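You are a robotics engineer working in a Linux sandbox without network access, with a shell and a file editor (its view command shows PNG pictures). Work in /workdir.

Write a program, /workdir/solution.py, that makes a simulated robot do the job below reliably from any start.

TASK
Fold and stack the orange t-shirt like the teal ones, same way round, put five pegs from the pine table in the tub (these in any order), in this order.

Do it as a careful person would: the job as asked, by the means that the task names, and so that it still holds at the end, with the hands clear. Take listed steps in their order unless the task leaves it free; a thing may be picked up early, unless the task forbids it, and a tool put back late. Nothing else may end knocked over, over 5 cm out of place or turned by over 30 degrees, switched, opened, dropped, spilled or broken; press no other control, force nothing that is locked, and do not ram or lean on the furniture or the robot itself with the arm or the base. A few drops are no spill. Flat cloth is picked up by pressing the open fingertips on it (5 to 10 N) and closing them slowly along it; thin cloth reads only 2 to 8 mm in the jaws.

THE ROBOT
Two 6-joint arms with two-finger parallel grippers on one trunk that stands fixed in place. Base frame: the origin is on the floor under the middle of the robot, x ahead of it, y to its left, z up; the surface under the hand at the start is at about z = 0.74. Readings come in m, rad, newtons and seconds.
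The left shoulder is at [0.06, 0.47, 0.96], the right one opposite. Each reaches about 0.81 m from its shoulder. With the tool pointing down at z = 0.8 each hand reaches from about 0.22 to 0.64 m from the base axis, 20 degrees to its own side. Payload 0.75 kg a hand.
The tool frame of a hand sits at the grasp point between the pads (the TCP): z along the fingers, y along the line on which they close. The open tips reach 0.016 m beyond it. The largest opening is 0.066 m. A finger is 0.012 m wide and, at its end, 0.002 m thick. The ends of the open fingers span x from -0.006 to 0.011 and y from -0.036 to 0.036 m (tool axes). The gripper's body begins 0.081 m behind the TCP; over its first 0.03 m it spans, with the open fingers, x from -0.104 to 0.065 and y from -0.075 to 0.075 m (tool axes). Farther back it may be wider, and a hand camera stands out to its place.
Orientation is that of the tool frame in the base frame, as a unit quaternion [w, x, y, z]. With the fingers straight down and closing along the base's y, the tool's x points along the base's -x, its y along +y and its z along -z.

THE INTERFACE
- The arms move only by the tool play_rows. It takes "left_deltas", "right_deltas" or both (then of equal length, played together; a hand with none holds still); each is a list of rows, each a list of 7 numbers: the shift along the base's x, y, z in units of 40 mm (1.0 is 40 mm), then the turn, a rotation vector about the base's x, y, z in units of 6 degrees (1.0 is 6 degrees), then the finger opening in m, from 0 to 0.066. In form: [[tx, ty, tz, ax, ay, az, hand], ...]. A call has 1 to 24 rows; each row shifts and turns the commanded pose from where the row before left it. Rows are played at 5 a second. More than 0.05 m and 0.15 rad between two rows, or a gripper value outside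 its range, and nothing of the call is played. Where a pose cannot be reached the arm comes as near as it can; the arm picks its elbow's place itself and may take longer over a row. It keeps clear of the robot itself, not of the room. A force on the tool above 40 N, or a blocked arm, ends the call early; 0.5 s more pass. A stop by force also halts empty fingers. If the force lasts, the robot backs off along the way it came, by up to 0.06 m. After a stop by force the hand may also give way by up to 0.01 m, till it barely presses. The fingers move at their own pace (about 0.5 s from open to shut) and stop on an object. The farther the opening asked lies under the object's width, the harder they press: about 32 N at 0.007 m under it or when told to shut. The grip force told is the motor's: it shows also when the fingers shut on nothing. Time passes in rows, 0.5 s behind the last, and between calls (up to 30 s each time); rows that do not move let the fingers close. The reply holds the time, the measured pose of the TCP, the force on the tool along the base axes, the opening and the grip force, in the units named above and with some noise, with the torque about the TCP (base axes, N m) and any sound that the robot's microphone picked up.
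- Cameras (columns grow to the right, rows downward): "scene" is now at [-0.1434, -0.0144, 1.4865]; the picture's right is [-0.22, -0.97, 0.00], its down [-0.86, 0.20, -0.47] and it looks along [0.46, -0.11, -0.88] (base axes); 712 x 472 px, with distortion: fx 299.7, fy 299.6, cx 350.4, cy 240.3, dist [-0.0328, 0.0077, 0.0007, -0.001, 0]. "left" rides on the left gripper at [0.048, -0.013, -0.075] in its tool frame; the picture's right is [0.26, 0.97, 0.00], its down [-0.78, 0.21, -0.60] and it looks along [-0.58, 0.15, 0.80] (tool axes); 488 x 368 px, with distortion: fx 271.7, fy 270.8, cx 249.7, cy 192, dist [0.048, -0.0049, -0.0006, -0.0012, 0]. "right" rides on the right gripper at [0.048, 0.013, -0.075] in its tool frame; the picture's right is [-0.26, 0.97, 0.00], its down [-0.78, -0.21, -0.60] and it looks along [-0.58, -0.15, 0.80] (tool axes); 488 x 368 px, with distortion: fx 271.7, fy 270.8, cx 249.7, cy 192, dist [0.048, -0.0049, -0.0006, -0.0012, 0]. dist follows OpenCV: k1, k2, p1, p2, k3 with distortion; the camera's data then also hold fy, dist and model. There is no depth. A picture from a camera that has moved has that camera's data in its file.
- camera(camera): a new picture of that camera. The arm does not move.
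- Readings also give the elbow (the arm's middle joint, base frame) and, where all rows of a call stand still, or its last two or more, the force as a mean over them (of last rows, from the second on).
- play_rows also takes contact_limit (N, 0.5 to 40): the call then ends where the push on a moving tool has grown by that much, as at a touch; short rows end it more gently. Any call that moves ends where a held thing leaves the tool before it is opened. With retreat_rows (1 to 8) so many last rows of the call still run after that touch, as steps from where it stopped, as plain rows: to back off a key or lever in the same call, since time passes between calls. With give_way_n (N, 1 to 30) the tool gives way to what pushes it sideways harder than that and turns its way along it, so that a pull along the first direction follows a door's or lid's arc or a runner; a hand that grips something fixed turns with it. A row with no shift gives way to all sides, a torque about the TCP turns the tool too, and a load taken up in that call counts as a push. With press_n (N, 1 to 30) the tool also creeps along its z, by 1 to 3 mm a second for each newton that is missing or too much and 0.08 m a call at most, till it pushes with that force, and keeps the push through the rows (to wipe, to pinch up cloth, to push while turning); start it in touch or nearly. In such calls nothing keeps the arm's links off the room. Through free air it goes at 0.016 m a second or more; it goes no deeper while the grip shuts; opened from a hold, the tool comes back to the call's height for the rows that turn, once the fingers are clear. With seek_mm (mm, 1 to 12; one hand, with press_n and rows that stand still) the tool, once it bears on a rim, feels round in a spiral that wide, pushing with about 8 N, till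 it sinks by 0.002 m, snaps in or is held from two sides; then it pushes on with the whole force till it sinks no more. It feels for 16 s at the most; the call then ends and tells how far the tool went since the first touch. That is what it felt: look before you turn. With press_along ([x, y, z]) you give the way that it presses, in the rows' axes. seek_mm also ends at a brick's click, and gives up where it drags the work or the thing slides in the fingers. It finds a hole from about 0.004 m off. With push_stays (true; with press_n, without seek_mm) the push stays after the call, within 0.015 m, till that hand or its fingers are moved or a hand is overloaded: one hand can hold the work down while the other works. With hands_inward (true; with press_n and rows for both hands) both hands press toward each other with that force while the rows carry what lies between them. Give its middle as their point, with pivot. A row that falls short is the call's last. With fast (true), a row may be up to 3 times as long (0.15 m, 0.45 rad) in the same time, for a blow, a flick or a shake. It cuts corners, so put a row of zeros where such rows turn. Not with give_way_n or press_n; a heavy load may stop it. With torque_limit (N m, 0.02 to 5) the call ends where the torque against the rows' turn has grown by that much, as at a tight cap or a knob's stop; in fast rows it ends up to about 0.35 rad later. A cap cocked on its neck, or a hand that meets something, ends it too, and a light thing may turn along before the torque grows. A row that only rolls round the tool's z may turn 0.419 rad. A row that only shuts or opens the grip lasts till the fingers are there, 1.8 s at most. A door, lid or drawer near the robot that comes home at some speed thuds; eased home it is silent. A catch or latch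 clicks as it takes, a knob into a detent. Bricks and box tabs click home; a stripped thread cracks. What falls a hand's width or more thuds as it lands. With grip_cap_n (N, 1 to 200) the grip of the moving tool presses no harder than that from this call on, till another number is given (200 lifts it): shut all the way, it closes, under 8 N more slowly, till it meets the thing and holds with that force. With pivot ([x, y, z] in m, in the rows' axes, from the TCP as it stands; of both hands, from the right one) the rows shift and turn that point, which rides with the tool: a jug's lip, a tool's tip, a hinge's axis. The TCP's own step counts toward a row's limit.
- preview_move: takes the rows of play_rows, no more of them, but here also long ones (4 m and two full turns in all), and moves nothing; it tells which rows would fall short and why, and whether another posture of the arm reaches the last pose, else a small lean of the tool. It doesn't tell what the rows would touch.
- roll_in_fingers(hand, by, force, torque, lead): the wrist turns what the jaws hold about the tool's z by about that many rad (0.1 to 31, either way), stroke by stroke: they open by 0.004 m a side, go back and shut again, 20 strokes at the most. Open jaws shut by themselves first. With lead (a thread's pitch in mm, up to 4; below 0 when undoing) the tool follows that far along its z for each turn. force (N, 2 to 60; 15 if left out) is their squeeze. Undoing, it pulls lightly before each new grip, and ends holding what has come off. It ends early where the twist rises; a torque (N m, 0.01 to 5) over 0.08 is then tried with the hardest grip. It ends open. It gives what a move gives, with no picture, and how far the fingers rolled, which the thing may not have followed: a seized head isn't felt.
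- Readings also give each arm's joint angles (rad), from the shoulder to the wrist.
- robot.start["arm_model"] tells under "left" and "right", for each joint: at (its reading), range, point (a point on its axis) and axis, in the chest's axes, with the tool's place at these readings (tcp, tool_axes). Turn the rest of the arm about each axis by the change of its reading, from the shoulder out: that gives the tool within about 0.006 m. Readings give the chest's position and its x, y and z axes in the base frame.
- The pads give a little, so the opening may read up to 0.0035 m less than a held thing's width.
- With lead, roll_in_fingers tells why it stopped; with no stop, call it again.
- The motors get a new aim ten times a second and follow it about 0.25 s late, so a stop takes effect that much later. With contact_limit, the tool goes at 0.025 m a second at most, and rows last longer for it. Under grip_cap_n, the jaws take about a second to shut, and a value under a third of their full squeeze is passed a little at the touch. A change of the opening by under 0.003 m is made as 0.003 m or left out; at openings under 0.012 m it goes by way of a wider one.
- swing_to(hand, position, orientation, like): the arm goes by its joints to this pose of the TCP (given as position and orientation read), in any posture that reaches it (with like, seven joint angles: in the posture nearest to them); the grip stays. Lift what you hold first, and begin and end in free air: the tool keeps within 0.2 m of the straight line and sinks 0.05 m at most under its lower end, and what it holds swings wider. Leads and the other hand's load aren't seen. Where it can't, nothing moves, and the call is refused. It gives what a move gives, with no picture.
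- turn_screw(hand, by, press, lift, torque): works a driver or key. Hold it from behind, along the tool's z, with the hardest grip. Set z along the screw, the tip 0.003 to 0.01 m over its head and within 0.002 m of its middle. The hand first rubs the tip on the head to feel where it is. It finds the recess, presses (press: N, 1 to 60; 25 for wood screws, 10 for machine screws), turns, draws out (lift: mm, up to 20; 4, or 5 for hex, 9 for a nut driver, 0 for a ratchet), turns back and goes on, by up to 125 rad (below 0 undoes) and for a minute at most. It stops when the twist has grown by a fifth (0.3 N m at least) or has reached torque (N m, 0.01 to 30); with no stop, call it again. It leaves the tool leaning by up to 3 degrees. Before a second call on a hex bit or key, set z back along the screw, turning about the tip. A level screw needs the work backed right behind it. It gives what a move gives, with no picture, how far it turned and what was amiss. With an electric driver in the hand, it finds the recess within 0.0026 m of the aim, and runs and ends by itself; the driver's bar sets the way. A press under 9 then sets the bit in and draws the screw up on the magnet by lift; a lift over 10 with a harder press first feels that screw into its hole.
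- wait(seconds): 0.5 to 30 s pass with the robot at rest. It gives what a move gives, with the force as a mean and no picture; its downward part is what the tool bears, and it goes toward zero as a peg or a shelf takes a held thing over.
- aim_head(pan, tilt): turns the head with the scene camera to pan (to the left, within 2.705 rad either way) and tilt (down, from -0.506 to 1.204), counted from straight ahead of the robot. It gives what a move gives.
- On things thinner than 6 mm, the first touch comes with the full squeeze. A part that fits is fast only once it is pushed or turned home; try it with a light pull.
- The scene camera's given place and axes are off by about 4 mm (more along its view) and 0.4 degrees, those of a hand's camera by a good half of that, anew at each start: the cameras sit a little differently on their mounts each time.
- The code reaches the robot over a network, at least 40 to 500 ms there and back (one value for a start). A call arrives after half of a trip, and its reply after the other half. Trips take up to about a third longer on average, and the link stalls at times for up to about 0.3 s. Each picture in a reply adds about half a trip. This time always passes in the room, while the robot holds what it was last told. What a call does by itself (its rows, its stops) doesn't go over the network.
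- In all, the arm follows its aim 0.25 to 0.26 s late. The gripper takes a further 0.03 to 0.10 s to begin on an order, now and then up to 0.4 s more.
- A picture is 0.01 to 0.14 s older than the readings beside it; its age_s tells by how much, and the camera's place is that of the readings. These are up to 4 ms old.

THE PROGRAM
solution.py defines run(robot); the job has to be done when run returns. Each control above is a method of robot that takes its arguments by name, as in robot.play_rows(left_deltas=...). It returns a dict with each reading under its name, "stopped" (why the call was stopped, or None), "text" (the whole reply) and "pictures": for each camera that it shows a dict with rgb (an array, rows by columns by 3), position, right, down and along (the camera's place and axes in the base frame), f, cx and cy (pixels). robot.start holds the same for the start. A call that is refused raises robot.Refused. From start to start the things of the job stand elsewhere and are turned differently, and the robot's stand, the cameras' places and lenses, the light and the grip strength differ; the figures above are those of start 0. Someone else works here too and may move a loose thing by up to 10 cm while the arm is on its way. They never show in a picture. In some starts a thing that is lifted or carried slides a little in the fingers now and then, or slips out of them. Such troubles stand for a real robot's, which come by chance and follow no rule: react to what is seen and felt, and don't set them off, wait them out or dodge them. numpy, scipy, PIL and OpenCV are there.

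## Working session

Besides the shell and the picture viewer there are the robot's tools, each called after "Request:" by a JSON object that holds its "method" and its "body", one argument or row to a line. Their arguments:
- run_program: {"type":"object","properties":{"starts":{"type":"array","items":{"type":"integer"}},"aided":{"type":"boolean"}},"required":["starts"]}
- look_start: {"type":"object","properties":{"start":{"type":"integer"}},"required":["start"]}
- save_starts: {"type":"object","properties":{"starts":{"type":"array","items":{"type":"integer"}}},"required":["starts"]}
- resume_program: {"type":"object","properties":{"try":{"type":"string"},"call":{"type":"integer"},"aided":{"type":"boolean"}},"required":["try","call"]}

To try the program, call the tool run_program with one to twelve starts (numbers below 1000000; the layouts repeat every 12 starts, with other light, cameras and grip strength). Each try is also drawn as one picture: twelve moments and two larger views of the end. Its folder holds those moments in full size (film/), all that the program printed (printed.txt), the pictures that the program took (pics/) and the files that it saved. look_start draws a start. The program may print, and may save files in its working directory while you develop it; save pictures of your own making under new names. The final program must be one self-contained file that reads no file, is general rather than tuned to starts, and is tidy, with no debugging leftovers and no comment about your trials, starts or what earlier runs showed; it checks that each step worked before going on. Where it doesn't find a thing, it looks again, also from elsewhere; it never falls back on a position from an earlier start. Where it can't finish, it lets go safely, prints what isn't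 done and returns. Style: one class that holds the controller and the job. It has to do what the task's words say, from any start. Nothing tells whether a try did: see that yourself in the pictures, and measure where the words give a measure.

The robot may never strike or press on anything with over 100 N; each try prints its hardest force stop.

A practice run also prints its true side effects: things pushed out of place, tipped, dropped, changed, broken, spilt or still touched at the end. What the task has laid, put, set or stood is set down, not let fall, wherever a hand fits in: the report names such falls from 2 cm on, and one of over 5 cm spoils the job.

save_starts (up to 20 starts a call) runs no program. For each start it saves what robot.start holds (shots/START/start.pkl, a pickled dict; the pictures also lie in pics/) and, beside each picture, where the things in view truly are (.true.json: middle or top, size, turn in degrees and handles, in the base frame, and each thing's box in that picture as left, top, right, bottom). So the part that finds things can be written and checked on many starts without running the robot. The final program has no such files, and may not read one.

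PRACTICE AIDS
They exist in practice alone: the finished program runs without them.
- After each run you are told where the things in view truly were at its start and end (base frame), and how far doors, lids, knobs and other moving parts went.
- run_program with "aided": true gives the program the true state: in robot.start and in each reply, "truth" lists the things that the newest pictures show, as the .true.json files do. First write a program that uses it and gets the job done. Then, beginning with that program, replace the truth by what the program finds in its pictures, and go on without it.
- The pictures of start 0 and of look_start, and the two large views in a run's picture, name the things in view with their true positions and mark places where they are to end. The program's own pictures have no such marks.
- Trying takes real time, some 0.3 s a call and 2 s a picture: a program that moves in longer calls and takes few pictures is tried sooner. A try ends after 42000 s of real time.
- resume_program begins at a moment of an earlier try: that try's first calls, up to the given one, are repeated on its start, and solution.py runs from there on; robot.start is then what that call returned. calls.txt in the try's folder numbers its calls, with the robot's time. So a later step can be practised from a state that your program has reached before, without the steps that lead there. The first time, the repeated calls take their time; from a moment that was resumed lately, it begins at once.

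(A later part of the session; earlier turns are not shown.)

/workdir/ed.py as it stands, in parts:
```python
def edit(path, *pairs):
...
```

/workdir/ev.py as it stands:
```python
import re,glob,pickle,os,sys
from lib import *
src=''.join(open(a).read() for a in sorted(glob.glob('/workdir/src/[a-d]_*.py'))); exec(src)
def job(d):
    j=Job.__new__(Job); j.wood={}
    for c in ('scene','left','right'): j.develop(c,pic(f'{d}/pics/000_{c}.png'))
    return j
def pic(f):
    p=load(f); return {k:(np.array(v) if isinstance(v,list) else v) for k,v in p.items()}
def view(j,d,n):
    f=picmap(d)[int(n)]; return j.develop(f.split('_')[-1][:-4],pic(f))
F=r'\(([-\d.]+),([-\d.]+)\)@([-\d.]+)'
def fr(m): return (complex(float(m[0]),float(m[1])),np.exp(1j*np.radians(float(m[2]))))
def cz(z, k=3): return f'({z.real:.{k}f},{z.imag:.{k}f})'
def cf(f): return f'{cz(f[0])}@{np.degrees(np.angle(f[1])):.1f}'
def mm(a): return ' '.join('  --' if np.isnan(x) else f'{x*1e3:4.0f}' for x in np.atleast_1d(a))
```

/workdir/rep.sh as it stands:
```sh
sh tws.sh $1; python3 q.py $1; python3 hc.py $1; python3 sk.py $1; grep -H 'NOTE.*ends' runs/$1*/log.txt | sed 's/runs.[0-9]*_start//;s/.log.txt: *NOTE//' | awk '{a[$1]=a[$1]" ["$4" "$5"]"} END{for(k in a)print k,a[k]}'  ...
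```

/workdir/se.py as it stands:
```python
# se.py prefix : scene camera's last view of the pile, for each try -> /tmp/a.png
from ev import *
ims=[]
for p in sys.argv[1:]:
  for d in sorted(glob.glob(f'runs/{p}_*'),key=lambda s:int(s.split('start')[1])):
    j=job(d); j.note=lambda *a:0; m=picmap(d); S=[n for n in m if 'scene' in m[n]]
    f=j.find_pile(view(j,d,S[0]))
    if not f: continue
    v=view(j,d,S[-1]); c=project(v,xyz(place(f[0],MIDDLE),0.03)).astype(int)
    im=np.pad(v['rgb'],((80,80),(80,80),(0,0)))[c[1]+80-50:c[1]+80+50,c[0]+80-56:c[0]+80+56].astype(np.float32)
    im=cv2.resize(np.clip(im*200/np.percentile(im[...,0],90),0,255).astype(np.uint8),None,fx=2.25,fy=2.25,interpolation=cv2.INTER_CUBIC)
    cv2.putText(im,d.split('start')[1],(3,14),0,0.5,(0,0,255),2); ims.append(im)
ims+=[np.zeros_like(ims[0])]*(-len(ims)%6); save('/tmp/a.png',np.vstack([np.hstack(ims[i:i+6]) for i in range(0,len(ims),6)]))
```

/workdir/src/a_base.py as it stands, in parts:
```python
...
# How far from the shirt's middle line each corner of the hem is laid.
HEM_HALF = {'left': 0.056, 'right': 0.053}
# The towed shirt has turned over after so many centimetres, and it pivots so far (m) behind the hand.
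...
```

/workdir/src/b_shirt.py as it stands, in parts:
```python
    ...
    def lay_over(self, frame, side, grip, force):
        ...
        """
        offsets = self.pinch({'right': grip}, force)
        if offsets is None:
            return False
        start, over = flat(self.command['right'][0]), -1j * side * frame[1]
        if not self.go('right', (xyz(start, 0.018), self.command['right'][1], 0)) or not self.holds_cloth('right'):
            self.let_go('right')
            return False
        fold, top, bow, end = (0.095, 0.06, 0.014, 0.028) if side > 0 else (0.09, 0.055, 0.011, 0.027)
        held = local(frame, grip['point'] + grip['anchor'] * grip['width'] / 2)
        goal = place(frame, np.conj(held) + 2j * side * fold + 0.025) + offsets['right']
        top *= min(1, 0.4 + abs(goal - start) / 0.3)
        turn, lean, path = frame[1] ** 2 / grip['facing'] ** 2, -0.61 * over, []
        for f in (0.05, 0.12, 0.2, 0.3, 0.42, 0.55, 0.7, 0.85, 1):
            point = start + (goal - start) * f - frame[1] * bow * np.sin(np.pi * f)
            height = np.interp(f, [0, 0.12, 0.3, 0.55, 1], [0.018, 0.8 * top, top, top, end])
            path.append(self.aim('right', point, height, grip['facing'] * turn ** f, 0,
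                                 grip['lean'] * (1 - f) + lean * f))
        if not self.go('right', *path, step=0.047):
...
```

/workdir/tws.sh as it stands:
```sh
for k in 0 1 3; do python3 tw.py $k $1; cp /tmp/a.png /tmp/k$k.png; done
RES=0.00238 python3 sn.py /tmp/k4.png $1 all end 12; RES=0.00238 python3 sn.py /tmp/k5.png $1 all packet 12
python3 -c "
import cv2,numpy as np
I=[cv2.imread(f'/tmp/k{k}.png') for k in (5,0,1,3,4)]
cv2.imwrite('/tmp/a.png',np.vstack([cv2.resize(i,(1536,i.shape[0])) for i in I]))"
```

Request:
{"method": "run_program", "body": {
  "starts": [62,63,182,185,188,189,190,191,195,202,600002,600008],
  "aided": true
}}

```text
start 62: the program ran to its end; ended at 240 s after 150 calls; force stops 0; side effects: none; picture: runs/060_start62/film.png
truly, at the start (base frame, m): orange t-shirt middle [0.473, -0.122, 0.742], its own corners (two of the hem, then the upper outer ends) [[0.259, -0.31, 0.742], [0.226, 0.021, 0.742], [0.562, 0.141, 0.743], [0.612, -0.361, 0.743]], the middle of its top edge [0.675, -0.102, 0.742], 100% lying open; peg middle [0.372, 0.347, 0.748], turned 4.0 degrees; peg tub top [0.597, 0.313, 0.744], turned -99.0 degrees; peg middle [0.732, 0.304, 0.748], turned -12.0 degrees; peg middle [0.358, 0.184, 0.748], turned -87.0 degrees; peg middle [0.265, 0.137, 0.748], turned -62.0 degrees; peg middle [0.496, 0.165, 0.748], turned -126.0 degrees; tub middle [0.597, 0.313, 0.762], turned -99.0 degrees
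truly, at the end (base frame, m): orange t-shirt middle [0.369, -0.521, 0.794], its own corners (two of the hem, then the upper outer ends) [[0.462, -0.461, 0.793], [0.438, -0.593, 0.781], [0.382, -0.541, 0.787], [0.411, -0.555, 0.806]], the middle of its top edge [0.478, -0.503, 0.783], 28% lying open; peg middle [0.372, 0.347, 0.748], turned 4.0 degrees; peg tub top [0.597, 0.313, 0.744], turned -99.0 degrees; peg middle [0.732, 0.304, 0.748], turned -12.0 degrees; peg middle [0.358, 0.184, 0.748], turned -87.0 degrees; peg middle [0.265, 0.137, 0.748], turned -62.0 degrees; peg middle [0.496, 0.165, 0.748], turned -126.0 degrees; folded teal t-shirt middle [0.373, -0.5, 0.771], turned -85.0 degrees; folded teal t-shirt middle [0.374, -0.496, 0.75], turned -89.0 degrees
truly, parts that move: top dark chest of drawers dark drawer slides from 0 (shut) to 313 (open) mm: 0 at the start, 0 to 0 on the way, 0 at the end

start 63: the program ran to its end; ended at 264 s after 147 calls; force stops 0; side effects: none; picture: runs/060_start63/film.png
truly, at the start (base frame, m): orange t-shirt middle [0.506, -0.167, 0.742], its own corners (two of the hem, then the upper outer ends) [[0.296, -0.361, 0.742], [0.256, -0.03, 0.742], [0.59, 0.097, 0.743], [0.65, -0.404, 0.743]], the middle of its top edge [0.707, -0.143, 0.742], 100% lying open; peg middle [0.361, 0.118, 0.748], turned 0.0 degrees; peg tub top [0.693, 0.413, 0.744], turned 105.0 degrees; peg middle [0.285, 0.066, 0.748], turned -93.0 degrees; peg middle [0.308, 0.221, 0.748], turned 75.0 degrees; peg middle [0.645, 0.145, 0.748], turned -155.0 degrees; peg middle [0.531, 0.215, 0.748], turned -158.0 degrees; tub middle [0.693, 0.413, 0.762], turned 105.0 degrees
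truly, at the end (base frame, m): orange t-shirt middle [0.486, -0.533, 0.794], its own corners (two of the hem, then the upper outer ends) [[0.578, -0.52, 0.797], [0.546, -0.623, 0.788], [0.547, -0.499, 0.797], [0.524, -0.566, 0.79]], the middle of its top edge [0.598, -0.541, 0.783], 29% lying open; peg middle [0.361, 0.118, 0.748], turned 0.0 degrees; peg tub top [0.693, 0.413, 0.744], turned 105.0 degrees; peg middle [0.285, 0.066, 0.748], turned -93.0 degrees; peg middle [0.308, 0.221, 0.748], turned 75.0 degrees; peg middle [0.645, 0.145, 0.748], turned -155.0 degrees; peg middle [0.531, 0.215, 0.748], turned -158.0 degrees; folded teal t-shirt middle [0.488, -0.534, 0.771], turned -98.0 degrees; folded teal t-shirt middle [0.49, -0.536, 0.75], turned -102.0 degrees
truly, parts that move: top dark chest of drawers dark drawer slides from 0 (shut) to 313 (open) mm: 0 at the start, 0 to 0 on the way, 0 at the end

start 182: the program ran to its end; ended at 246 s after 143 calls; force stops 0; side effects: none; picture: runs/060_start182/film.png
truly, at the start (base frame, m): orange t-shirt middle [0.473, -0.122, 0.742], its own corners (two of the hem, then the upper outer ends) [[0.259, -0.31, 0.742], [0.226, 0.021, 0.742], [0.562, 0.141, 0.743], [0.612, -0.361, 0.743]], the middle of its top edge [0.675, -0.102, 0.742], 100% lying open; peg middle [0.372, 0.347, 0.748], turned 4.0 degrees; peg tub top [0.597, 0.313, 0.744], turned -99.0 degrees; peg middle [0.732, 0.304, 0.748], turned -12.0 degrees; peg middle [0.358, 0.184, 0.748], turned -87.0 degrees; peg middle [0.265, 0.137, 0.748], turned -62.0 degrees; peg middle [0.496, 0.165, 0.748], turned -126.0 degrees; tub middle [0.597, 0.313, 0.762], turned -99.0 degrees
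truly, at the end (base frame, m): orange t-shirt middle [0.362, -0.509, 0.792], its own corners (two of the hem, then the upper outer ends) [[0.444, -0.45, 0.787], [0.41, -0.601, 0.782], [0.44, -0.494, 0.782], [0.406, -0.55, 0.792]], the middle of its top edge [0.482, -0.492, 0.788], 31% lying open; peg middle [0.372, 0.347, 0.748], turned 4.0 degrees; peg tub top [0.597, 0.313, 0.744], turned -99.0 degrees; peg middle [0.732, 0.304, 0.748], turned -12.0 degrees; peg middle [0.358, 0.184, 0.748], turned -87.0 degrees; peg middle [0.265, 0.137, 0.748], turned -62.0 degrees; peg middle [0.496, 0.165, 0.748], turned -126.0 degrees; folded teal t-shirt middle [0.373, -0.501, 0.771], turned -86.0 degrees; folded teal t-shirt middle [0.374, -0.497, 0.75], turned -89.0 degrees

start 185: the program ran to its end; ended at 186 s after 122 calls; force stops 0; side effects: none; picture: runs/060_start185/film.png
truly, at the start (base frame, m): orange t-shirt middle [0.43, -0.168, 0.742], its own corners (two of the hem, then the upper outer ends) [[0.209, -0.348, 0.742], [0.189, -0.016, 0.742], [0.529, 0.091, 0.743], [0.56, -0.412, 0.743]], the middle of its top edge [0.632, -0.155, 0.742], 100% lying open; peg middle [0.568, 0.142, 0.748], turned 24.0 degrees; peg tub top [0.572, 0.384, 0.744], turned 38.0 degrees; peg middle [0.341, 0.242, 0.748], turned -97.0 degrees; peg middle [0.289, 0.104, 0.748], turned -61.0 degrees; peg middle [0.696, 0.165, 0.748], turned 57.0 degrees; peg middle [0.255, 0.244, 0.748], turned 159.0 degrees; tub middle [0.572, 0.384, 0.762], turned 38.0 degrees
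truly, at the end (base frame, m): orange t-shirt middle [0.36, -0.526, 0.793], its own corners (two of the hem, then the upper outer ends) [[0.455, -0.443, 0.783], [0.436, -0.581, 0.787], [0.417, -0.49, 0.787], [0.411, -0.564, 0.794]], the middle of its top edge [0.47, -0.53, 0.783], 28% lying open; peg middle [0.568, 0.142, 0.748], turned 24.0 degrees; peg tub top [0.572, 0.384, 0.744], turned 38.0 degrees; peg middle [0.341, 0.242, 0.748], turned -97.0 degrees; peg middle [0.289, 0.104, 0.748], turned -61.0 degrees; peg middle [0.696, 0.165, 0.748], turned 57.0 degrees; peg middle [0.255, 0.244, 0.748], turned 159.0 degrees; folded teal t-shirt middle [0.369, -0.522, 0.771], turned -94.0 degrees; folded teal t-shirt middle [0.367, -0.523, 0.75], turned -96.0 degrees; tub middle [0.572, 0.384, 0.762], turned 38.0 degrees

start 188: the program ran to its end; ended at 226 s after 138 calls; force stops 0; side effects: none; picture: runs/060_start188/film.png
truly, at the start (base frame, m): orange t-shirt middle [0.441, -0.264, 0.742], its own corners (two of the hem, then the upper outer ends) [[0.228, -0.454, 0.742], [0.193, -0.123, 0.742], [0.529, -0.001, 0.743], [0.582, -0.503, 0.743]], the middle of its top edge [0.643, -0.243, 0.742], 100% lying open; peg middle [0.479, 0.058, 0.748], turned 35.0 degrees; peg middle [0.379, 0.184, 0.748], turned -112.0 degrees; peg middle [0.361, 0.087, 0.748], turned -169.0 degrees; peg middle [0.577, 0.063, 0.748], turned 154.0 degrees; peg middle [0.347, 0.01, 0.748], turned 170.0 degrees
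truly, at the end (base frame, m): orange t-shirt middle [0.352, -0.635, 0.793], its own corners (two of the hem, then the upper outer ends) [[0.416, -0.557, 0.79], [0.445, -0.69, 0.788], [0.388, -0.576, 0.788], [0.416, -0.654, 0.793]], the middle of its top edge [0.461, -0.6, 0.783], 29% lying open; peg middle [0.479, 0.058, 0.748], turned 35.0 degrees; peg tub top [0.687, 0.298, 0.744], turned 105.0 degrees; peg middle [0.379, 0.184, 0.748], turned -112.0 degrees; peg middle [0.361, 0.087, 0.748], turned -169.0 degrees; peg middle [0.577, 0.063, 0.748], turned 154.0 degrees; peg middle [0.347, 0.01, 0.748], turned 170.0 degrees; folded teal t-shirt middle [0.36, -0.629, 0.771], turned -72.0 degrees; folded teal t-shirt middle [0.358, -0.623, 0.75], turned -74.0 degrees

start 189: the program ran to its end; ended at 244 s after 151 calls; force stops 0; side effects: none; picture: runs/060_start189/film.png
truly, at the start (base frame, m): orange t-shirt middle [0.441, -0.065, 0.742], its own corners (two of the hem, then the upper outer ends) [[0.228, -0.254, 0.742], [0.193, 0.077, 0.742], [0.529, 0.199, 0.743], [0.582, -0.304, 0.743]], the middle of its top edge [0.643, -0.043, 0.742], 100% lying open; peg middle [0.477, 0.252, 0.748], turned -14.0 degrees; peg tub top [0.485, 0.381, 0.744], turned 180.0 degrees; peg middle [0.682, 0.378, 0.748], turned 17.0 degrees; peg middle [0.317, 0.33, 0.748], turned 176.0 degrees; peg middle [0.281, 0.264, 0.748], turned -143.0 degrees; peg middle [0.63, 0.251, 0.748], turned 26.0 degrees; tub middle [0.485, 0.381, 0.762], turned 180.0 degrees
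truly, at the end (base frame, m): orange t-shirt middle [0.404, -0.451, 0.793], its own corners (two of the hem, then the upper outer ends) [[0.484, -0.387, 0.791], [0.477, -0.487, 0.787], [0.456, -0.407, 0.797], [0.461, -0.454, 0.791]], the middle of its top edge [0.524, -0.425, 0.781], 31% lying open; peg middle [0.477, 0.252, 0.748], turned -14.0 degrees; peg tub top [0.485, 0.381, 0.744], turned 180.0 degrees; peg middle [0.682, 0.378, 0.748], turned 17.0 degrees; peg middle [0.317, 0.33, 0.748], turned 176.0 degrees; peg middle [0.281, 0.264, 0.748], turned -143.0 degrees; peg middle [0.63, 0.251, 0.748], turned 26.0 degrees; folded teal t-shirt middle [0.407, -0.441, 0.771], turned -76.0 degrees; folded teal t-shirt middle [0.407, -0.433, 0.75], turned -81.0 degrees; tub middle [0.485, 0.381, 0.762], turned 180.0 degrees
truly, parts that move: top dark chest of drawers dark drawer slides from 0 (shut) to 313 (open) mm: 0 at the start, 0 to 0 on the way, 0 at the end

start 190: the program ran to its end; ended at 242 s after 129 calls; force stops 0; side effects: none; picture: runs/060_start190/film.png
truly, at the start (base frame, m): orange t-shirt middle [0.488, -0.175, 0.742], its own corners (two of the hem, then the upper outer ends) [[0.275, -0.364, 0.742], [0.24, -0.033, 0.742], [0.576, 0.088, 0.743], [0.628, -0.414, 0.743]], the middle of its top edge [0.69, -0.153, 0.742], 100% lying open; peg middle [0.234, 0.299, 0.748], turned -171.0 degrees; peg tub top [0.745, 0.326, 0.744], turned 103.0 degrees; peg middle [0.57, 0.427, 0.748], turned 174.0 degrees; peg middle [0.42, 0.201, 0.748], turned -153.0 degrees; peg middle [0.536, 0.246, 0.748], turned -16.0 degrees; peg middle [0.606, 0.146, 0.748], turned -41.0 degrees; tub middle [0.745, 0.326,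 0.762], turned 103.0 degrees
truly, at the end (base frame, m): orange t-shirt middle [0.372, -0.562, 0.795], its own corners (two of the hem, then the upper outer ends) [[0.46, -0.497, 0.793], [0.442, -0.625, 0.791], [0.381, -0.571, 0.789], [0.416, -0.588, 0.801]], the middle of its top edge [0.481, -0.544, 0.783], 27% lying open; peg middle [0.234, 0.299, 0.748], turned -171.0 degrees; peg tub top [0.745, 0.326, 0.744], turned 103.0 degrees; peg middle [0.57, 0.427, 0.748], turned 174.0 degrees; peg middle [0.42, 0.201, 0.748], turned -153.0 degrees; peg middle [0.536, 0.246, 0.748], turned -16.0 degrees; peg middle [0.606, 0.146, 0.748], turned -41.0 degrees; folded teal t-shirt middle [0.375, -0.564, 0.771], turned -87.0 degrees; folded teal t-shirt middle [0.375, -0.559, 0.75], turned -89.0 degrees
truly, parts that move: top dark chest of drawers dark drawer slides from 0 (shut) to 313 (open) mm: 0 at the start, 0 to 0 on the way, 0 at the end

start 191: the program ran to its end; ended at 215 s after 138 calls; force stops 0; side effects: none; picture: runs/060_start191/film.png
truly, at the start (base frame, m): orange t-shirt middle [0.491, -0.215, 0.742], its own corners (two of the hem, then the upper outer ends) [[0.278, -0.404, 0.742], [0.243, -0.073, 0.742], [0.579, 0.048, 0.743], [0.632, -0.454, 0.743]], the middle of its top edge [0.693, -0.193, 0.742], 100% lying open; peg middle [0.353, 0.138, 0.748], turned 177.0 degrees; peg tub top [0.721, 0.288, 0.744], turned -30.0 degrees; peg middle [0.286, 0.235, 0.748], turned -139.0 degrees; peg middle [0.578, 0.211, 0.748], turned -39.0 degrees; peg middle [0.542, 0.136, 0.748], turned 166.0 degrees; peg middle [0.299, 0.037, 0.748], turned 115.0 degrees; tub middle [0.721, 0.288, 0.762], turned -30.0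 degrees
truly, at the end (base frame, m): orange t-shirt middle [0.406, -0.587, 0.794], its own corners (two of the hem, then the upper outer ends) [[0.492, -0.535, 0.792], [0.501, -0.649, 0.789], [0.423, -0.572, 0.786], [0.462, -0.615, 0.801]], the middle of its top edge [0.504, -0.548, 0.793], 28% lying open; peg middle [0.353, 0.138, 0.748], turned 177.0 degrees; peg tub top [0.721, 0.288, 0.744], turned -30.0 degrees; peg middle [0.286, 0.235, 0.748], turned -139.0 degrees; peg middle [0.578, 0.211, 0.748], turned -39.0 degrees; peg middle [0.542, 0.136, 0.748], turned 166.0 degrees; peg middle [0.299, 0.037, 0.748], turned 115.0 degrees; folded teal t-shirt middle [0.409, -0.586, 0.771], turned -74.0 degrees; folded teal t-shirt middle [0.408, -0.578, 0.75], turned -78.0 degrees
truly, parts that move: top dark chest of drawers dark drawer slides from 0 (shut) to 313 (open) mm: 0 at the start, 0 to 0 on the way, 0 at the end

start 195: the program ran to its end; ended at 222 s after 136 calls; force stops 0; side effects: none; picture: runs/060_start195/film.png
truly, at the start (base frame, m): orange t-shirt middle [0.506, -0.167, 0.742], its own corners (two of the hem, then the upper outer ends) [[0.296, -0.361, 0.742], [0.256, -0.03, 0.742], [0.59, 0.097, 0.743], [0.65, -0.404, 0.743]], the middle of its top edge [0.707, -0.143, 0.742], 100% lying open; peg middle [0.361, 0.118, 0.748], turned 0.0 degrees; peg tub top [0.693, 0.413, 0.744], turned 105.0 degrees; peg middle [0.285, 0.066, 0.748], turned -93.0 degrees; peg middle [0.308, 0.221, 0.748], turned 75.0 degrees; peg middle [0.645, 0.145, 0.748], turned -155.0 degrees; peg middle [0.531, 0.215, 0.748], turned -158.0 degrees
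truly, at the end (base frame, m): orange t-shirt middle [0.484, -0.526, 0.797], its own corners (two of the hem, then the upper outer ends) [[0.53, -0.536, 0.786], [0.558, -0.574, 0.783], [0.545, -0.494, 0.789], [0.523, -0.588, 0.806]], the middle of its top edge [0.594, -0.534, 0.791], 25% lying open; peg middle [0.361, 0.118, 0.748], turned 0.0 degrees; peg tub top [0.693, 0.413, 0.744], turned 105.0 degrees; peg middle [0.285, 0.066, 0.748], turned -93.0 degrees; peg middle [0.308, 0.221, 0.748], turned 75.0 degrees; peg middle [0.645, 0.145, 0.748], turned -155.0 degrees; peg middle [0.531, 0.215, 0.748], turned -158.0 degrees; folded teal t-shirt middle [0.477, -0.534, 0.771], turned -101.0 degrees; folded teal t-shirt middle [0.489, -0.536, 0.75], turned -102.0 degrees

start 202: the program ran to its end; ended at 219 s after 136 calls; force stops 0; side effects: none; picture: runs/060_start202/film.png
truly, at the start (base frame, m): orange t-shirt middle [0.488, -0.174, 0.742], its own corners (two of the hem, then the upper outer ends) [[0.275, -0.364, 0.742], [0.24, -0.033, 0.742], [0.576, 0.089, 0.743], [0.629, -0.413, 0.743]], the middle of its top edge [0.69, -0.153, 0.742], 100% lying open; peg middle [0.233, 0.299, 0.748], turned -171.0 degrees; peg tub top [0.745, 0.326, 0.744], turned 103.0 degrees; peg middle [0.57, 0.427, 0.748], turned 174.0 degrees; peg middle [0.42, 0.202, 0.748], turned -153.0 degrees; peg middle [0.536, 0.247, 0.748], turned -16.0 degrees; peg middle [0.606, 0.146, 0.748], turned -41.0 degrees; tub middle [0.745, 0.326, 0.762], turned 103.0 degrees
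truly, at the end (base frame, m): orange t-shirt middle [0.362, -0.563, 0.793], its own corners (two of the hem, then the upper outer ends) [[0.46, -0.504, 0.793], [0.439, -0.628, 0.787], [0.414, -0.539, 0.787], [0.405, -0.601, 0.797]], the middle of its top edge [0.469, -0.537, 0.783], 28% lying open; peg middle [0.233, 0.299, 0.748], turned -171.0 degrees; peg tub top [0.745, 0.326, 0.744], turned 103.0 degrees; peg middle [0.57, 0.427, 0.748], turned 174.0 degrees; peg middle [0.42, 0.202, 0.748], turned -153.0 degrees; peg middle [0.536, 0.247, 0.748], turned -16.0 degrees; peg middle [0.606, 0.146, 0.748], turned -41.0 degrees; folded teal t-shirt middle [0.375, -0.563, 0.771], turned -87.0 degrees; folded teal t-shirt middle [0.375, -0.559, 0.75], turned -89.0 degrees
truly, parts that move: top dark chest of drawers dark drawer slides from 0 (shut) to 313 (open) mm: 0 at the start, 0 to 0 on the way, 0 at the end

start 600002: the program ran to its end; ended at 264 s after 158 calls; force stops 0; side effects: none; picture: runs/060_start600002/film.png
truly, at the start (base frame, m): orange t-shirt middle [0.473, -0.122, 0.742], its own corners (two of the hem, then the upper outer ends) [[0.259, -0.31, 0.742], [0.226, 0.021, 0.742], [0.562, 0.141, 0.743], [0.612, -0.361, 0.743]], the middle of its top edge [0.675, -0.102, 0.742], 100% lying open; peg middle [0.372, 0.347, 0.748], turned 4.0 degrees; peg tub top [0.597, 0.313, 0.744], turned -99.0 degrees; peg middle [0.732, 0.304, 0.748], turned -12.0 degrees; peg middle [0.358, 0.184, 0.748], turned -87.0 degrees; peg middle [0.265, 0.137, 0.748], turned -62.0 degrees; peg middle [0.496, 0.165, 0.748], turned -126.0 degrees; tub middle [0.597, 0.313, 0.762], turned -99.0 degrees
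truly, at the end (base frame, m): orange t-shirt middle [0.362, -0.508, 0.793], its own corners (two of the hem, then the upper outer ends) [[0.437, -0.429, 0.788], [0.417, -0.584, 0.788], [0.428, -0.466, 0.784], [0.408, -0.543, 0.798]], the middle of its top edge [0.479, -0.498, 0.783], 28% lying open; peg middle [0.372, 0.347, 0.748], turned 4.0 degrees; peg tub top [0.597, 0.313, 0.744], turned -99.0 degrees; peg middle [0.732, 0.304, 0.748], turned -12.0 degrees; peg middle [0.358, 0.184, 0.748], turned -87.0 degrees; peg middle [0.265, 0.137, 0.748], turned -62.0 degrees; peg middle [0.496, 0.165, 0.748], turned -126.0 degrees; folded teal t-shirt middle [0.374, -0.502, 0.771], turned -87.0 degrees; folded teal t-shirt middle [0.374, -0.497, 0.75], turned -89.0 degrees

start 600008: the program ran to its end; ended at 295 s after 160 calls; force stops 0; side effects: none; picture: runs/060_start600008/film.png
truly, at the start (base frame, m): orange t-shirt middle [0.441, -0.265, 0.742], its own corners (two of the hem, then the upper outer ends) [[0.228, -0.454, 0.742], [0.193, -0.123, 0.742], [0.529, -0.001, 0.743], [0.582, -0.504, 0.743]], the middle of its top edge [0.643, -0.243, 0.742], 100% lying open; peg middle [0.479, 0.058, 0.748], turned 35.0 degrees; peg middle [0.379, 0.184, 0.748], turned -112.0 degrees; peg middle [0.361, 0.087, 0.748], turned -169.0 degrees; peg middle [0.577, 0.062, 0.748], turned 154.0 degrees; peg middle [0.347, 0.01, 0.748], turned 170.0 degrees
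truly, at the end (base frame, m): orange t-shirt middle [0.351, -0.635, 0.793], its own corners (two of the hem, then the upper outer ends) [[0.382, -0.54, 0.79], [0.45, -0.661, 0.789], [0.395, -0.589, 0.789], [0.419, -0.656, 0.796]], the middle of its top edge [0.456, -0.59, 0.783], 29% lying open; peg middle [0.479, 0.058, 0.748], turned 35.0 degrees; peg tub top [0.687, 0.298, 0.744], turned 105.0 degrees; peg middle [0.379, 0.184, 0.748], turned -112.0 degrees; peg middle [0.361, 0.087, 0.748], turned -169.0 degrees; peg middle [0.577, 0.062, 0.748], turned 154.0 degrees; peg middle [0.347, 0.01, 0.748], turned 170.0 degrees; folded teal t-shirt middle [0.359, -0.639, 0.771], turned -70.0 degrees; folded teal t-shirt middle [0.358, -0.624, 0.75], turned -75.0 degrees
truly, parts that move: top dark chest of drawers dark drawer slides from 0 (shut) to 313 (open) mm: 0 at the start, 0 to 0 on the way, 0 at the end
```

```bash
cd /workdir && P=$(ls runs | tail -1 | cut -c1-3); echo $P; sh rep.sh $P 2>&1 | cut -c1-200; python3 hv.py $P; grep -H -A1 'FIND' runs/$P*/log.txt | grep -B1 'SHIRT side' | grep FIND | sed 's/.*start//;s/.log.*mid [^ ]*//' | tr '\n' ';'; cp /tmp/a.png /tmp/b.png; python3 se.py $P
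```

```text
060
060 62  229  197   90   -3 |   -3    3   22  -12 |    3    9    4    3 |  -12    7   33   -1 
060 63  229  205   86    0 |   -4    4   12    4 |    5    7   14    3 |    8   12   33    1 
060 182  246  203   88    1 |   11    6   15    0 |    6    8    6    1 |    1   12   43    0 
060 185  224  206   85    1 |   -0   -4    9    8 |    5    9    7   12 |   -0    4   44    1 
060 188  230  205   86    1 |    3   -2    9    6 |    4    9   10    9 |   -4    7   30    1 
060 189  235  202   87   -4 |    6    6   15   -2 |    2    5    4    8 |  -13   19   40   -1 
060 190  222  190   89    4 |   -8    4   -7    8 |    3    6    7    5 |   15    9   35    1 
060 191  230  206   88   -6 |   -1    9   14    6 |    6    9    4    8 |   10    4   34    4 
060 195  220  180   88    0 |  -17    8  -17    8 |    6   10    2    5 |   23   17   41    1 
060 202  231  192   89    4 |    5   -1   -2    7 |    5   10    8    2 |   21   -2   30    1 
060 600002  240  201   88    5 |    9    8    4    6 |    5    9    7    3 |   -1    7   35    1 
060 600008  233  206   86   -3 |   -1    3    2   18 |    4   10    7   10 |   13   11   42    1 
        230  203   88    1 |   -1    4    9    6 |    5    9    7    5 |    4    8   35    1
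          7    8    1    3 |    7    4   11    7 |    1    2    3    3 |   11    6    5    1
          L    W fill  rot | over: near far r l  | stick near far r l  | neck v,u top low
060  62  93,  35  81, -66 |  32,  17   6, -81 |  39,  16  63,-100 |  38,  15  64, -98 |  39,  15  69, -98 |  10,  28  42, -96   4,  15
060  63 108,  43  78, -57 |  79,  34  35, -58 | 108,  25  59, -66 | 107,  20  57, -71 | 100,  19  57, -69 |  19,  13  37, -84   1,  12
060 182  22,  11  71, -68 |  28,  39  65, -65 |  55,  34  81, -78 |  53,  36  82, -76 |  54,  36  85, -76 |  39,  40  73,-108   8,   4
060 185  93,  58  89, -49 |  19,  57  52, -46 | 100,  61  97, -43 | 101,  65  99, -38 | 104,  61 101, -38 |  19,  88  30, -51  -3,   8
060 188  98,  45  89, -55 |   2,  42  11, -62 |  24,  41 -10, -58 |  28,  42  -6, -59 |  32,  41  -9, -57 |  27,  59  46, -75  14,  14
060 189 108,  40  36, -44 |  12,  38 -18, -31 |  61,  31  56, -51 |  59,  30  56, -51 |  56,  29  56, -51 |  32,  41  51, -47   7, -14
060 190  77,  42  41, -64 |  51,  36  55, -64 |  51,  27  64, -73 |  50,  27  67, -71 |  50,  25  67, -72 |  10,  39  46, -75   6,  37
060 191  88,  43  88, -61 |   8,  34  12, -71 |  50,  14  -9, -59 |  51,  12  -4, -61 |  53,  11  -2, -60 |   6,  23  30, -79  13,  -8
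060 195  82,  35  64, -19 |  21,  44 -18, -28 | 101,  13  29, -37 | 116,   5  44, -44 | 112,   7  43, -42 |  62,  -8  26, -41  14,  -8
060 202  93,  41  46, -58 |  69,  38  30, -63 | 107,  18  52, -77 | 106,  20  55, -76 | 109,  19  57, -76 |   4,  31  40, -85   2,  19
060 600002  55,  28  63, -68 |  29,  58  57, -74 |  59,  49  95, -87 |  59,  50  99, -84 |  59,  50 101, -85 |  35,  58  69, -85   5,  13
060 600008  92,  50  83, -49 |  -9,  57  15, -47 |  81,  50  45, -41 |  77,  49  50, -41 |  79,  46  49, -41 |  41,  71  31, -48   9,  27
median   92,  41  75, -57 |  24,  39  22, -62 |  60,  29  57, -63 |  59,  29  57, -66 |  57,  27  57, -65 |  23,  39  41, -77 |   7,  12
060 62 at  382,  16 cmd   -0, -20 hand    6, -17 | neck    4,  18 by    9, -26 | mid    7,  -7 | hem    9,  -7   -2, -13 [3,-2,21]
060 182 at  307,  49 cmd    4,  17 hand    9,  13 | neck    8,   4 by    1,  -3 | mid    5,   5 | hem    7,   1    0,   0 [2,3,22]
060 189 at  362,  36 cmd   -0,  22 hand    1,  12 | neck    7, -14 by    4,   7 | mid    3,   5 | hem    3,  10    0,   0 [0,3,20]
060 190 at  363,  -7 cmd   -7, -18 hand   -0, -12 | neck    6,  37 by    4, -11 | mid    1,  -4 | hem    2,  -3   -2,  -8 [-2,-2,29]
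060 191 at  349,   2 cmd  -13,  20 hand   -7,  15 | neck   13,  -8 by   -5,  24 | mid   -3,  10 | hem   -6,  20    1,   3 [-2,-1,19]
060 600002 at  386,  21 cmd    8, -18 hand   11, -15 | neck    5,  13 by    8,  -8 | mid    6,  -6 | hem    4,  -2    8,  -8 [-1,-2,22]
060 600002 at  369,  12 cmd   -2, -12 hand   -0,  -6 | neck   13,   5 by   -1,  -9 | mid    0,  -2 | hem    1,   0   -1,  -3 [2,-2,21]
060 600002 at  293,  53 cmd   -3,  17 hand    2,  11 | neck   12,  -4 by    0,   0 | mid    0,   3 | hem    2,   0    0,   1 [-1,2,27]
060 600008 at  366, -12 cmd    7, -13 hand    9, -13 | neck    9,  27 by    8, -11 | mid    7,  -9 | hem    1,   0    6,  -9 [-1,-1,16]
060 600008 at  358,  17 cmd    0,  21 hand    3,  19 | neck   14,  -5 by    4,  18 | mid    2,   6 | hem    0,  13    0,   1 [0,-1,18]
182  [-4-10j -4+3j] [-2-2j -2+3j] [-2-2j -2+2j]
185  [-2-7j -2-2j] [-2-5j -2-1j]
188  [-3-2j -3-2j] [-2-3j -2-0j]
189  [-3-12j -3-16j] [-1-8j -1-9j] [0-7j 0-8j] [-1-7j -1-3j]
190  [2+2j 2+15j] [4-2j 4+7j] [5-1j 5+10j]
191  [8+1j 8-16j] [3+5j 3+3j] [4+4j 4+2j] [3+4j 3+7j]
195  [-3+5j -3+8j] [-3+8j -3+13j]
202  [-4-2j -4+8j] [-4-2j -4+9j]
600002  [-6-3j -6+13j] [1-10j 1+7j] [0-11j 0+1j] [1-5j 1+2j] [-1-5j -1+2j]
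600008  [-7+6j -7+9j] [0-1j 0+2j] [-1-0j -1+1j] [-2-8j -2-15j] [-1-7j -1-5j] [-3-8j -3+4j]
62  [-2-9j -2+2j] [-2-10j -2+15j] [3-11j 3-4j] [2-11j 2-1j]
63  [1+0j 1+0j] [0+2j 0+4j] [3+3j 3-9j] [-1+1j -1+3j]
060 t62 half 67 top 100 | grip   66  -52 | laid   42  -53 d   95 | pk 94   61  -40 | end r,l  -84   42 z   47   54 box -101   92 
060 t63 half 76 top 94 | grip   71  -62 | laid   45  -48 d   93 | pk 93   56  -44 | end r,l  -74   24 z   49   57 box  -88  102 
060 182 half 64 top 95 | grip   62  -57 | laid   22  -69 d   91 | pk 86   47  -32 | end r,l -105   43 z   43   48 box  -98   96 
060 185 half 70 top 100 | grip   58  -56 | laid   31  -57 d   88 | pk 95   51  -56 | end r,l  -44   95 z   47   43 box  -91  108 
060 188 half 76 top 97 | grip   79  -60 | laid   56  -45 d  101 | pk 93   64  -36 | end r,l  -64   71 z   47   51 box  -84  122 
060 189 half 76 top 107 | grip   77  -70 | laid   53  -53 d  107 | pk 98   39  -45 | end r,l  -58   29 z   49   52 box -101   99 
060 190 half 60 top 98 | grip   60  -37 | laid   44  -40 d   84 | pk 88   68  -38 | end r,l  -45   74 z   53   60 box  -69  123 
060 191 half 58 top 102 | grip   68  -46 | laid   57  -43 d  100 | pk 92   56  -48 | end r,l  -86   15 z   47   51 box  -96  112 
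060 195 half 69 top 87 | grip   52  -68 | laid   21  -61 d   83 | pk 85    3  -51 | end r,l  -48  -14 z   46   46 box  -96   70 
060 202 half 70 top 94 | grip   59  -63 | laid   27  -59 d   86 | pk 90   52  -47 | end r,l  -69   50 z   47   55 box  -97  108 
060 002 half 65 top 93 | grip   60  -60 | laid   37  -64 d  101 | pk 88   68  -28 | end r,l  -76   69 z   50   50 box  -96   95 
060 008 half 69 top 96 | grip   74  -54 | laid   56  -43 d   99 | pk 92   59  -40 | end r,l  -24   93 z   48   53 box  -90  125 
182 [-4.0, 0.0, 0.0] 0.88 0.92;182 [1.0, -31.0, -17.0] 0.60 0.88;185 [12.0, -30.0, 0.0] 0.84 0.79;185 [7.0, -28.0, 0.0] 0.74 0.79;188 [13.0, -21.0, 0.0] 0.91 0.80;188 [3.0, -19.0, -15.0] 0.79 0.82;189 [11.0, -13.0, 0.0] 0.92 0.81;189 [13.0, -29.0, -11.0] 0.84 0.83;190 [7.0, -23.0, 0.0] 0.87 0.82;190 [4.0, -37.0, -14.0] 0.61 0.91;191 [4.0, -33.0, 0.0] 0.82 0.92;191 [6.0, -33.0, -15.0] 0.68 0.93;195 [-9.0, -15.0, 0.0] 0.78 0.80;195 [-6.0, -20.0, -26.0] 0.53 0.92;202 [2.0, -4.0, 0.0] 0.90 0.90;202 [0.0, -24.0, -15.0] 0.66 0.90;600002 [2.0, -4.0, 0.0] 0.88 0.79;600002 [0.0, -30.0, -21.0] 0.58 0.88;600008 [9.0, -31.0, 0.0] 0.87 0.81;600008 [4.0, -27.0, -32.0] 0.72 0.82;62 [5.0, -17.0, 0.0] 0.88 0.94;62 [6.0, -33.0, -14.0] 0.68 0.89;63 [3.0, -7.0, 0.0] 0.90 0.83;63 [0.0, -18.0, -16.0] 0.71 0.92;
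```

View /tmp/b.png

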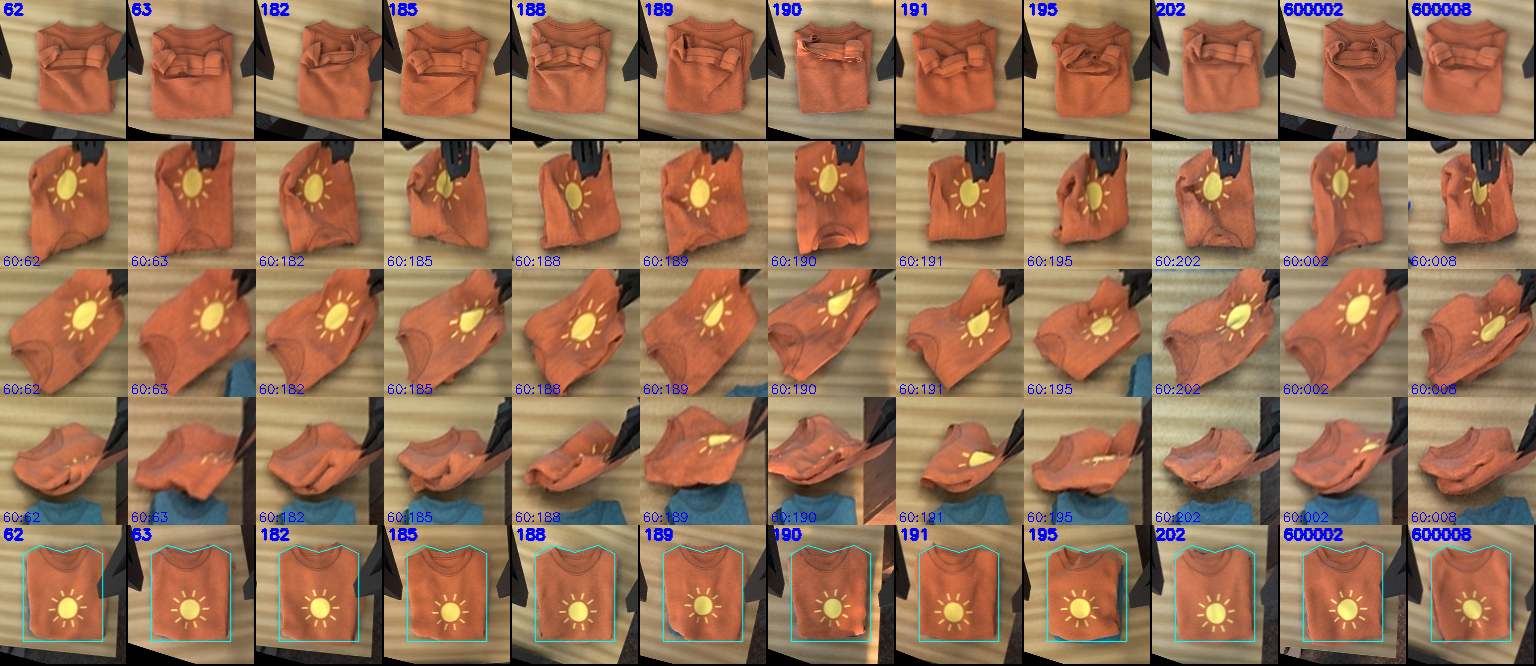

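View /tmp/a.png

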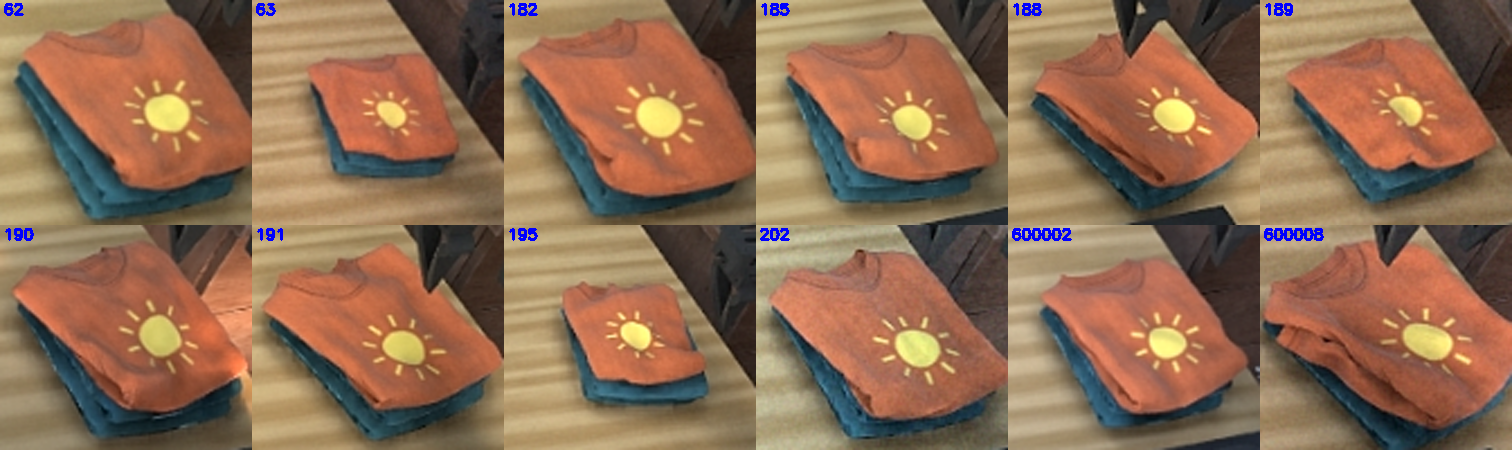

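```bash
cd /workdir && python3 - <<'E'
from ed import edit
p='src/b_shirt.py'
edit(p, "(0.095, 0.06, 0.014, 0.028) if side > 0 else (0.09, 0.055, 0.011, 0.027)", "(0.09, 0.06, 0.014, 0.028) if side > 0 else (0.085, 0.055, 0.011, 0.027)",
"2j * side * fold + 0.025)", "2j * side * fold + 0.0225)")
edit('src/a_base.py', "{'left': 0.056, 'right': 0.053}", "{'left': 0.055, 'right': 0.054}")
E
python3 mkfinal.py && python3 dry.py 0 | tail -3; mkdir -p dev/v31 && cp solution.py src/[abc]_*.py dev/v31/; grep -c 'self.V\|note(' solution.py; awk 'length>120' solution.py; cat src/c_pegs.py
```

```text
1192 lines
   reach left [ 0.388 -0.212  0.784] 0.608 fold_hem shirt
Not done: folding and stacking the shirt; the shirt does not lie square on the pile.
0 rows 1606 -5948149956566887645
0

    # ------------------------------------------------------------------ the pegs

    def find_pegs(self, view, tub, centre=0.52 + 0.1j, half_x=0.36, half_y=0.75, pitch=0.002):
        """The frames of the pegs outside the tub that the picture shows around a place, the nearest first."""
        points = self.grid(centre, half_x, half_y, pitch)
        mask = (self.mask(view, 'blue', points, PEG_HEIGHT * 0.6) > 0).astype(np.uint8)
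        mask = cv2.morphologyEx(mask, cv2.MORPH_CLOSE, np.ones((int(0.006 / pitch),) * 2))
        count, labels = cv2.connectedComponents(mask)
        pegs = []
        for blob in (points[labels == k] for k in range(1, count)):
            at = local(tub, blob.mean())
            if not 0.0004 < len(blob) * pitch ** 2 < 0.007 or max(abs(at.real), abs(at.imag)) < 0.065:
                continue
            direction = np.sqrt(unit(((blob - blob.mean()) ** 2).sum()))
            low, high = np.percentile(local((blob.mean(), direction), blob).real, [1, 99])
            if high - low > 0.4 * PEG_LENGTH:
                pegs.append((blob.mean() + direction * (low + high) / 2, direction))
        return sorted(pegs, key=lambda peg: abs(peg[0] - centre))

    def find_tub(self, view):
        points = self.grid(0.5 + 0.2j, 0.36, 0.5, 0.005)
        mask = self.mask(view, 'white', points, TUB_HEIGHT / 2)
        mask[self.mask(view, 'blue', points, TUB_HEIGHT / 2) > 0] = 0.5
        frame, _ = self.search(mask, points, 1.15 * TUB, np.radians(np.arange(0, 90, 10)), 6)
        frame, _, match = self.fit(view, 'white', frame, TUB, (0.0, TUB_HEIGHT))
        self.note(f'scene tub {frame[0]:.3f} {match:.2f}')
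        return frame if match > 0.55 else None

    def holds_peg(self):
        return self.command['left'][2] == 0 and 0.005 < self.opening('left') < 0.03

    def take_peg(self, peg, tub):
        """Picks up the peg at or near this frame with the left hand and lifts it. False if it didn't."""
        def over(height, opening):
            facing = peg[1] * np.sign(dot(peg[1], peg[0] - SHOULDER['left']))
            clear_of_trunk = np.interp(peg[0].real, [0.2, 0.25], [-0.35, 0]) + 0j
            lean = self.lean_for('left', peg[0], (-0.015, 0.06), clear_of_trunk)
            return xyz(peg[0], height), tool(facing, lean), opening

        self.go('left', self.lifted('left', 0.12), over(0.12, OPEN), step=0.045)
        grip = None
        for _ in range(6):
            if grip:
                self.go('left', withdrawn(grip, 0.05), withdrawn(grip, 0.026))
            else:
                self.go('left', self.lifted('left', 0.05), over(0.075, OPEN), over(0.05, OPEN))
            seen = self.find_pegs(self.photo('left'), tub, peg[0], 0.15, 0.15, 0.001)
            self.note(f'peg {bool(grip)} {len(seen)} {seen and np.round(local(peg, seen[0][0]) * 1000)}')
            if not seen:
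                return False
            moved = local(peg, seen[0][0])
            if grip and abs(moved.imag) < 0.012 and abs(moved.real) < 0.022:
                break
            peg = seen[0]
            tilt, outward = abs(over(0, 0)[1].apply([0, 1, 0])[2]), unit(peg[0] - SHOULDER['left'])
            opening = 0.05 - 0.02 * tilt
            grip = over(0.003 + tilt * opening / 2, opening) if abs(moved) < 0.022 and not grip else None
            if grip and tilt > 0.4:
                self.slide('left', peg[0] + 0.028 * outward, SHOULDER['left'] + 0.62 * outward, outward, 0.03, 0.004, 0)
                return False
        else:
            return False
        self.press({'left': (peg[0], grip[0][2] - TABLE)}, 5)
        self.go('left', *[self.shifted('left', up=0.003 - tilt * (opening - width) / 4, opening=width)
                          for width in (opening, 0.032, 0.022, 0.014, 0, 0)])
        gripped = self.holds_peg()
        self.go('left', self.shifted('left', opening=0 if gripped else opening))
        self.go('left', self.shifted('left', up=0.03), self.lifted('left', 0.09))
        return gripped and self.holds_peg()

    def set_peg(self, centre, outward, facing, count, spare):
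        """Lowers the peg into its place in the tub till it touches or the fingers are at the rim, and lets go."""
        slot, height = ((0.028, 0.014), (0.006, 0.014), (-0.012, 0.02), (0.022, 0.028), (0.0, 0.028))[count]
        slot = np.clip(0.73 - abs(centre - SHOULDER['left']), -0.025, slot)
        point = centre + outward * slot
        lean = self.lean_for('left', point, (0.0, 0.09), 0.25 * outward * (slot > 0.01))
        rotation, tilt = tool(facing, lean), dot(lean, outward)
        room = TUB_SIDE / 2 + slot - 0.012 * np.cos(tilt)
        height = np.clip(TUB_HEIGHT - room / np.tan(tilt + FINGER_WEDGE) + 0.012 * np.sin(tilt) + spare, height, 0.05)
        if not self.go('left', *[(xyz(point + 0.003 * outward, h), rotation, 0) for h in (0.102, 0.075)]):
            return False
        for _ in range(5):
            push, above = self.state['left_contact_force'][2], self.measured('left')[0][2] - TABLE - height
            drop = max(above - 0.013, min(above, 0.013))
            if (above < 0.003 or not self.go('left', self.shifted('left', up=-drop), step=0.02)
                    or self.state['left_contact_force'][2] > max(push, 4) + 3):
                break
        self.go('left', self.shifted('left', opening=self.opening('left') + 0.008))
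        self.go('left', self.shifted('left', 0.008 * unit(point - SHOULDER['left']), 0.085), step=0.025)
        return True

    def store_peg(self, tub, count, spare):
        """Sets the held peg into the tub beside or on those that are there. False if it didn't."""
        for attempt in range(3):
            outward = tub[1] * 1j ** round(np.angle((tub[0] - SHOULDER['left']) / tub[1]) / (np.pi / 2))
            facing = max(1j * outward, -1j * outward, key=lambda way: dot(way, tub[0] - SHOULDER['left']))
            lookout = tub[0] + 0.055 * facing - 0.02 * outward
            self.go('left', self.aim('left', lookout, 0.105, facing, 0, 0.25 * outward), step=0.045)
            if not self.holds_peg():
                return False
            walls = border(place((tub[0], facing), TUB[:4]), 0.005)
            offset, seen = self.offset(self.photo('left'), 'white', *walls, (0.0, TUB_HEIGHT), 0.035)
            ahead = (dot(seen, facing) > 0.7).sum()
            self.note(f'tub {np.round(offset * 1000)} {ahead} {len(seen) - ahead}')
            sure = min(ahead, len(seen) - ahead) >= 3
            if (sure or attempt) and self.set_peg(tub[0] + offset * sure, outward, facing, count, spare):
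                return True
            self.go('left', self.lifted('left', 0.1), self.aim('left', 0.3 + 0.5j, 0.1, 1, 0), step=0.045)
            tub = self.find_tub(self.photo('scene')) or tub
        raise RuntimeError('a peg could not be set into the tub')

    def pegs(self):
        """Moves pegs into the tub till five are in; one that turns up beside it again doesn't count."""
        count, left, home = 0, None, None
        for _ in range(14):
            view, tub = self.locate('the tub', 'left', self.find_tub)
            loose, home = self.find_pegs(view, tub), home or tub[0]
            spare = 0.004 + np.clip(abs(tub[0] - home) - 0.003, 0, 0.02)
            if left is not None and len(loose) > left:
                count -= any(abs(peg[0] - tub[0]) < 0.15 for peg in loose)
            if count == 5:
                return
            loose = loose or self.locate('one more peg', 'left', self.find_pegs, tub)[1]
            nearest = min(loose, key=lambda peg: abs(peg[0] - SHOULDER['left']))
            stored = self.take_peg(nearest, tub) and self.store_peg(tub, count, spare)
            count, left = count + stored, len(loose) - 1 if stored else None
        raise RuntimeError(f'only {count} pegs are in the tub')

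    # ------------------------------------------------------------------ the job

    def stand_clear(self):
        """Lowers whatever the hands still hold, lets go of it and takes them away."""
        for hand in HANDS:
            if self.command[hand][2] == 0:
                drop = self.command[hand][0][2] - TABLE - 0.015
                self.go(hand, self.shifted(hand, up=-drop), step=0.01, contact_limit=10)
                self.let_go(hand)
        self.park(*HANDS)

    def run(self):
        clear = ('taking the hands clear', self.stand_clear)
        for name, step in (('folding and stacking the shirt', self.shirt), clear,
                           ('putting five pegs in the tub', self.pegs), clear):
            try:
                step()
            except (RuntimeError, self.robot.Refused) as trouble:
                print(f'Not done: {name}; {trouble}.')
```

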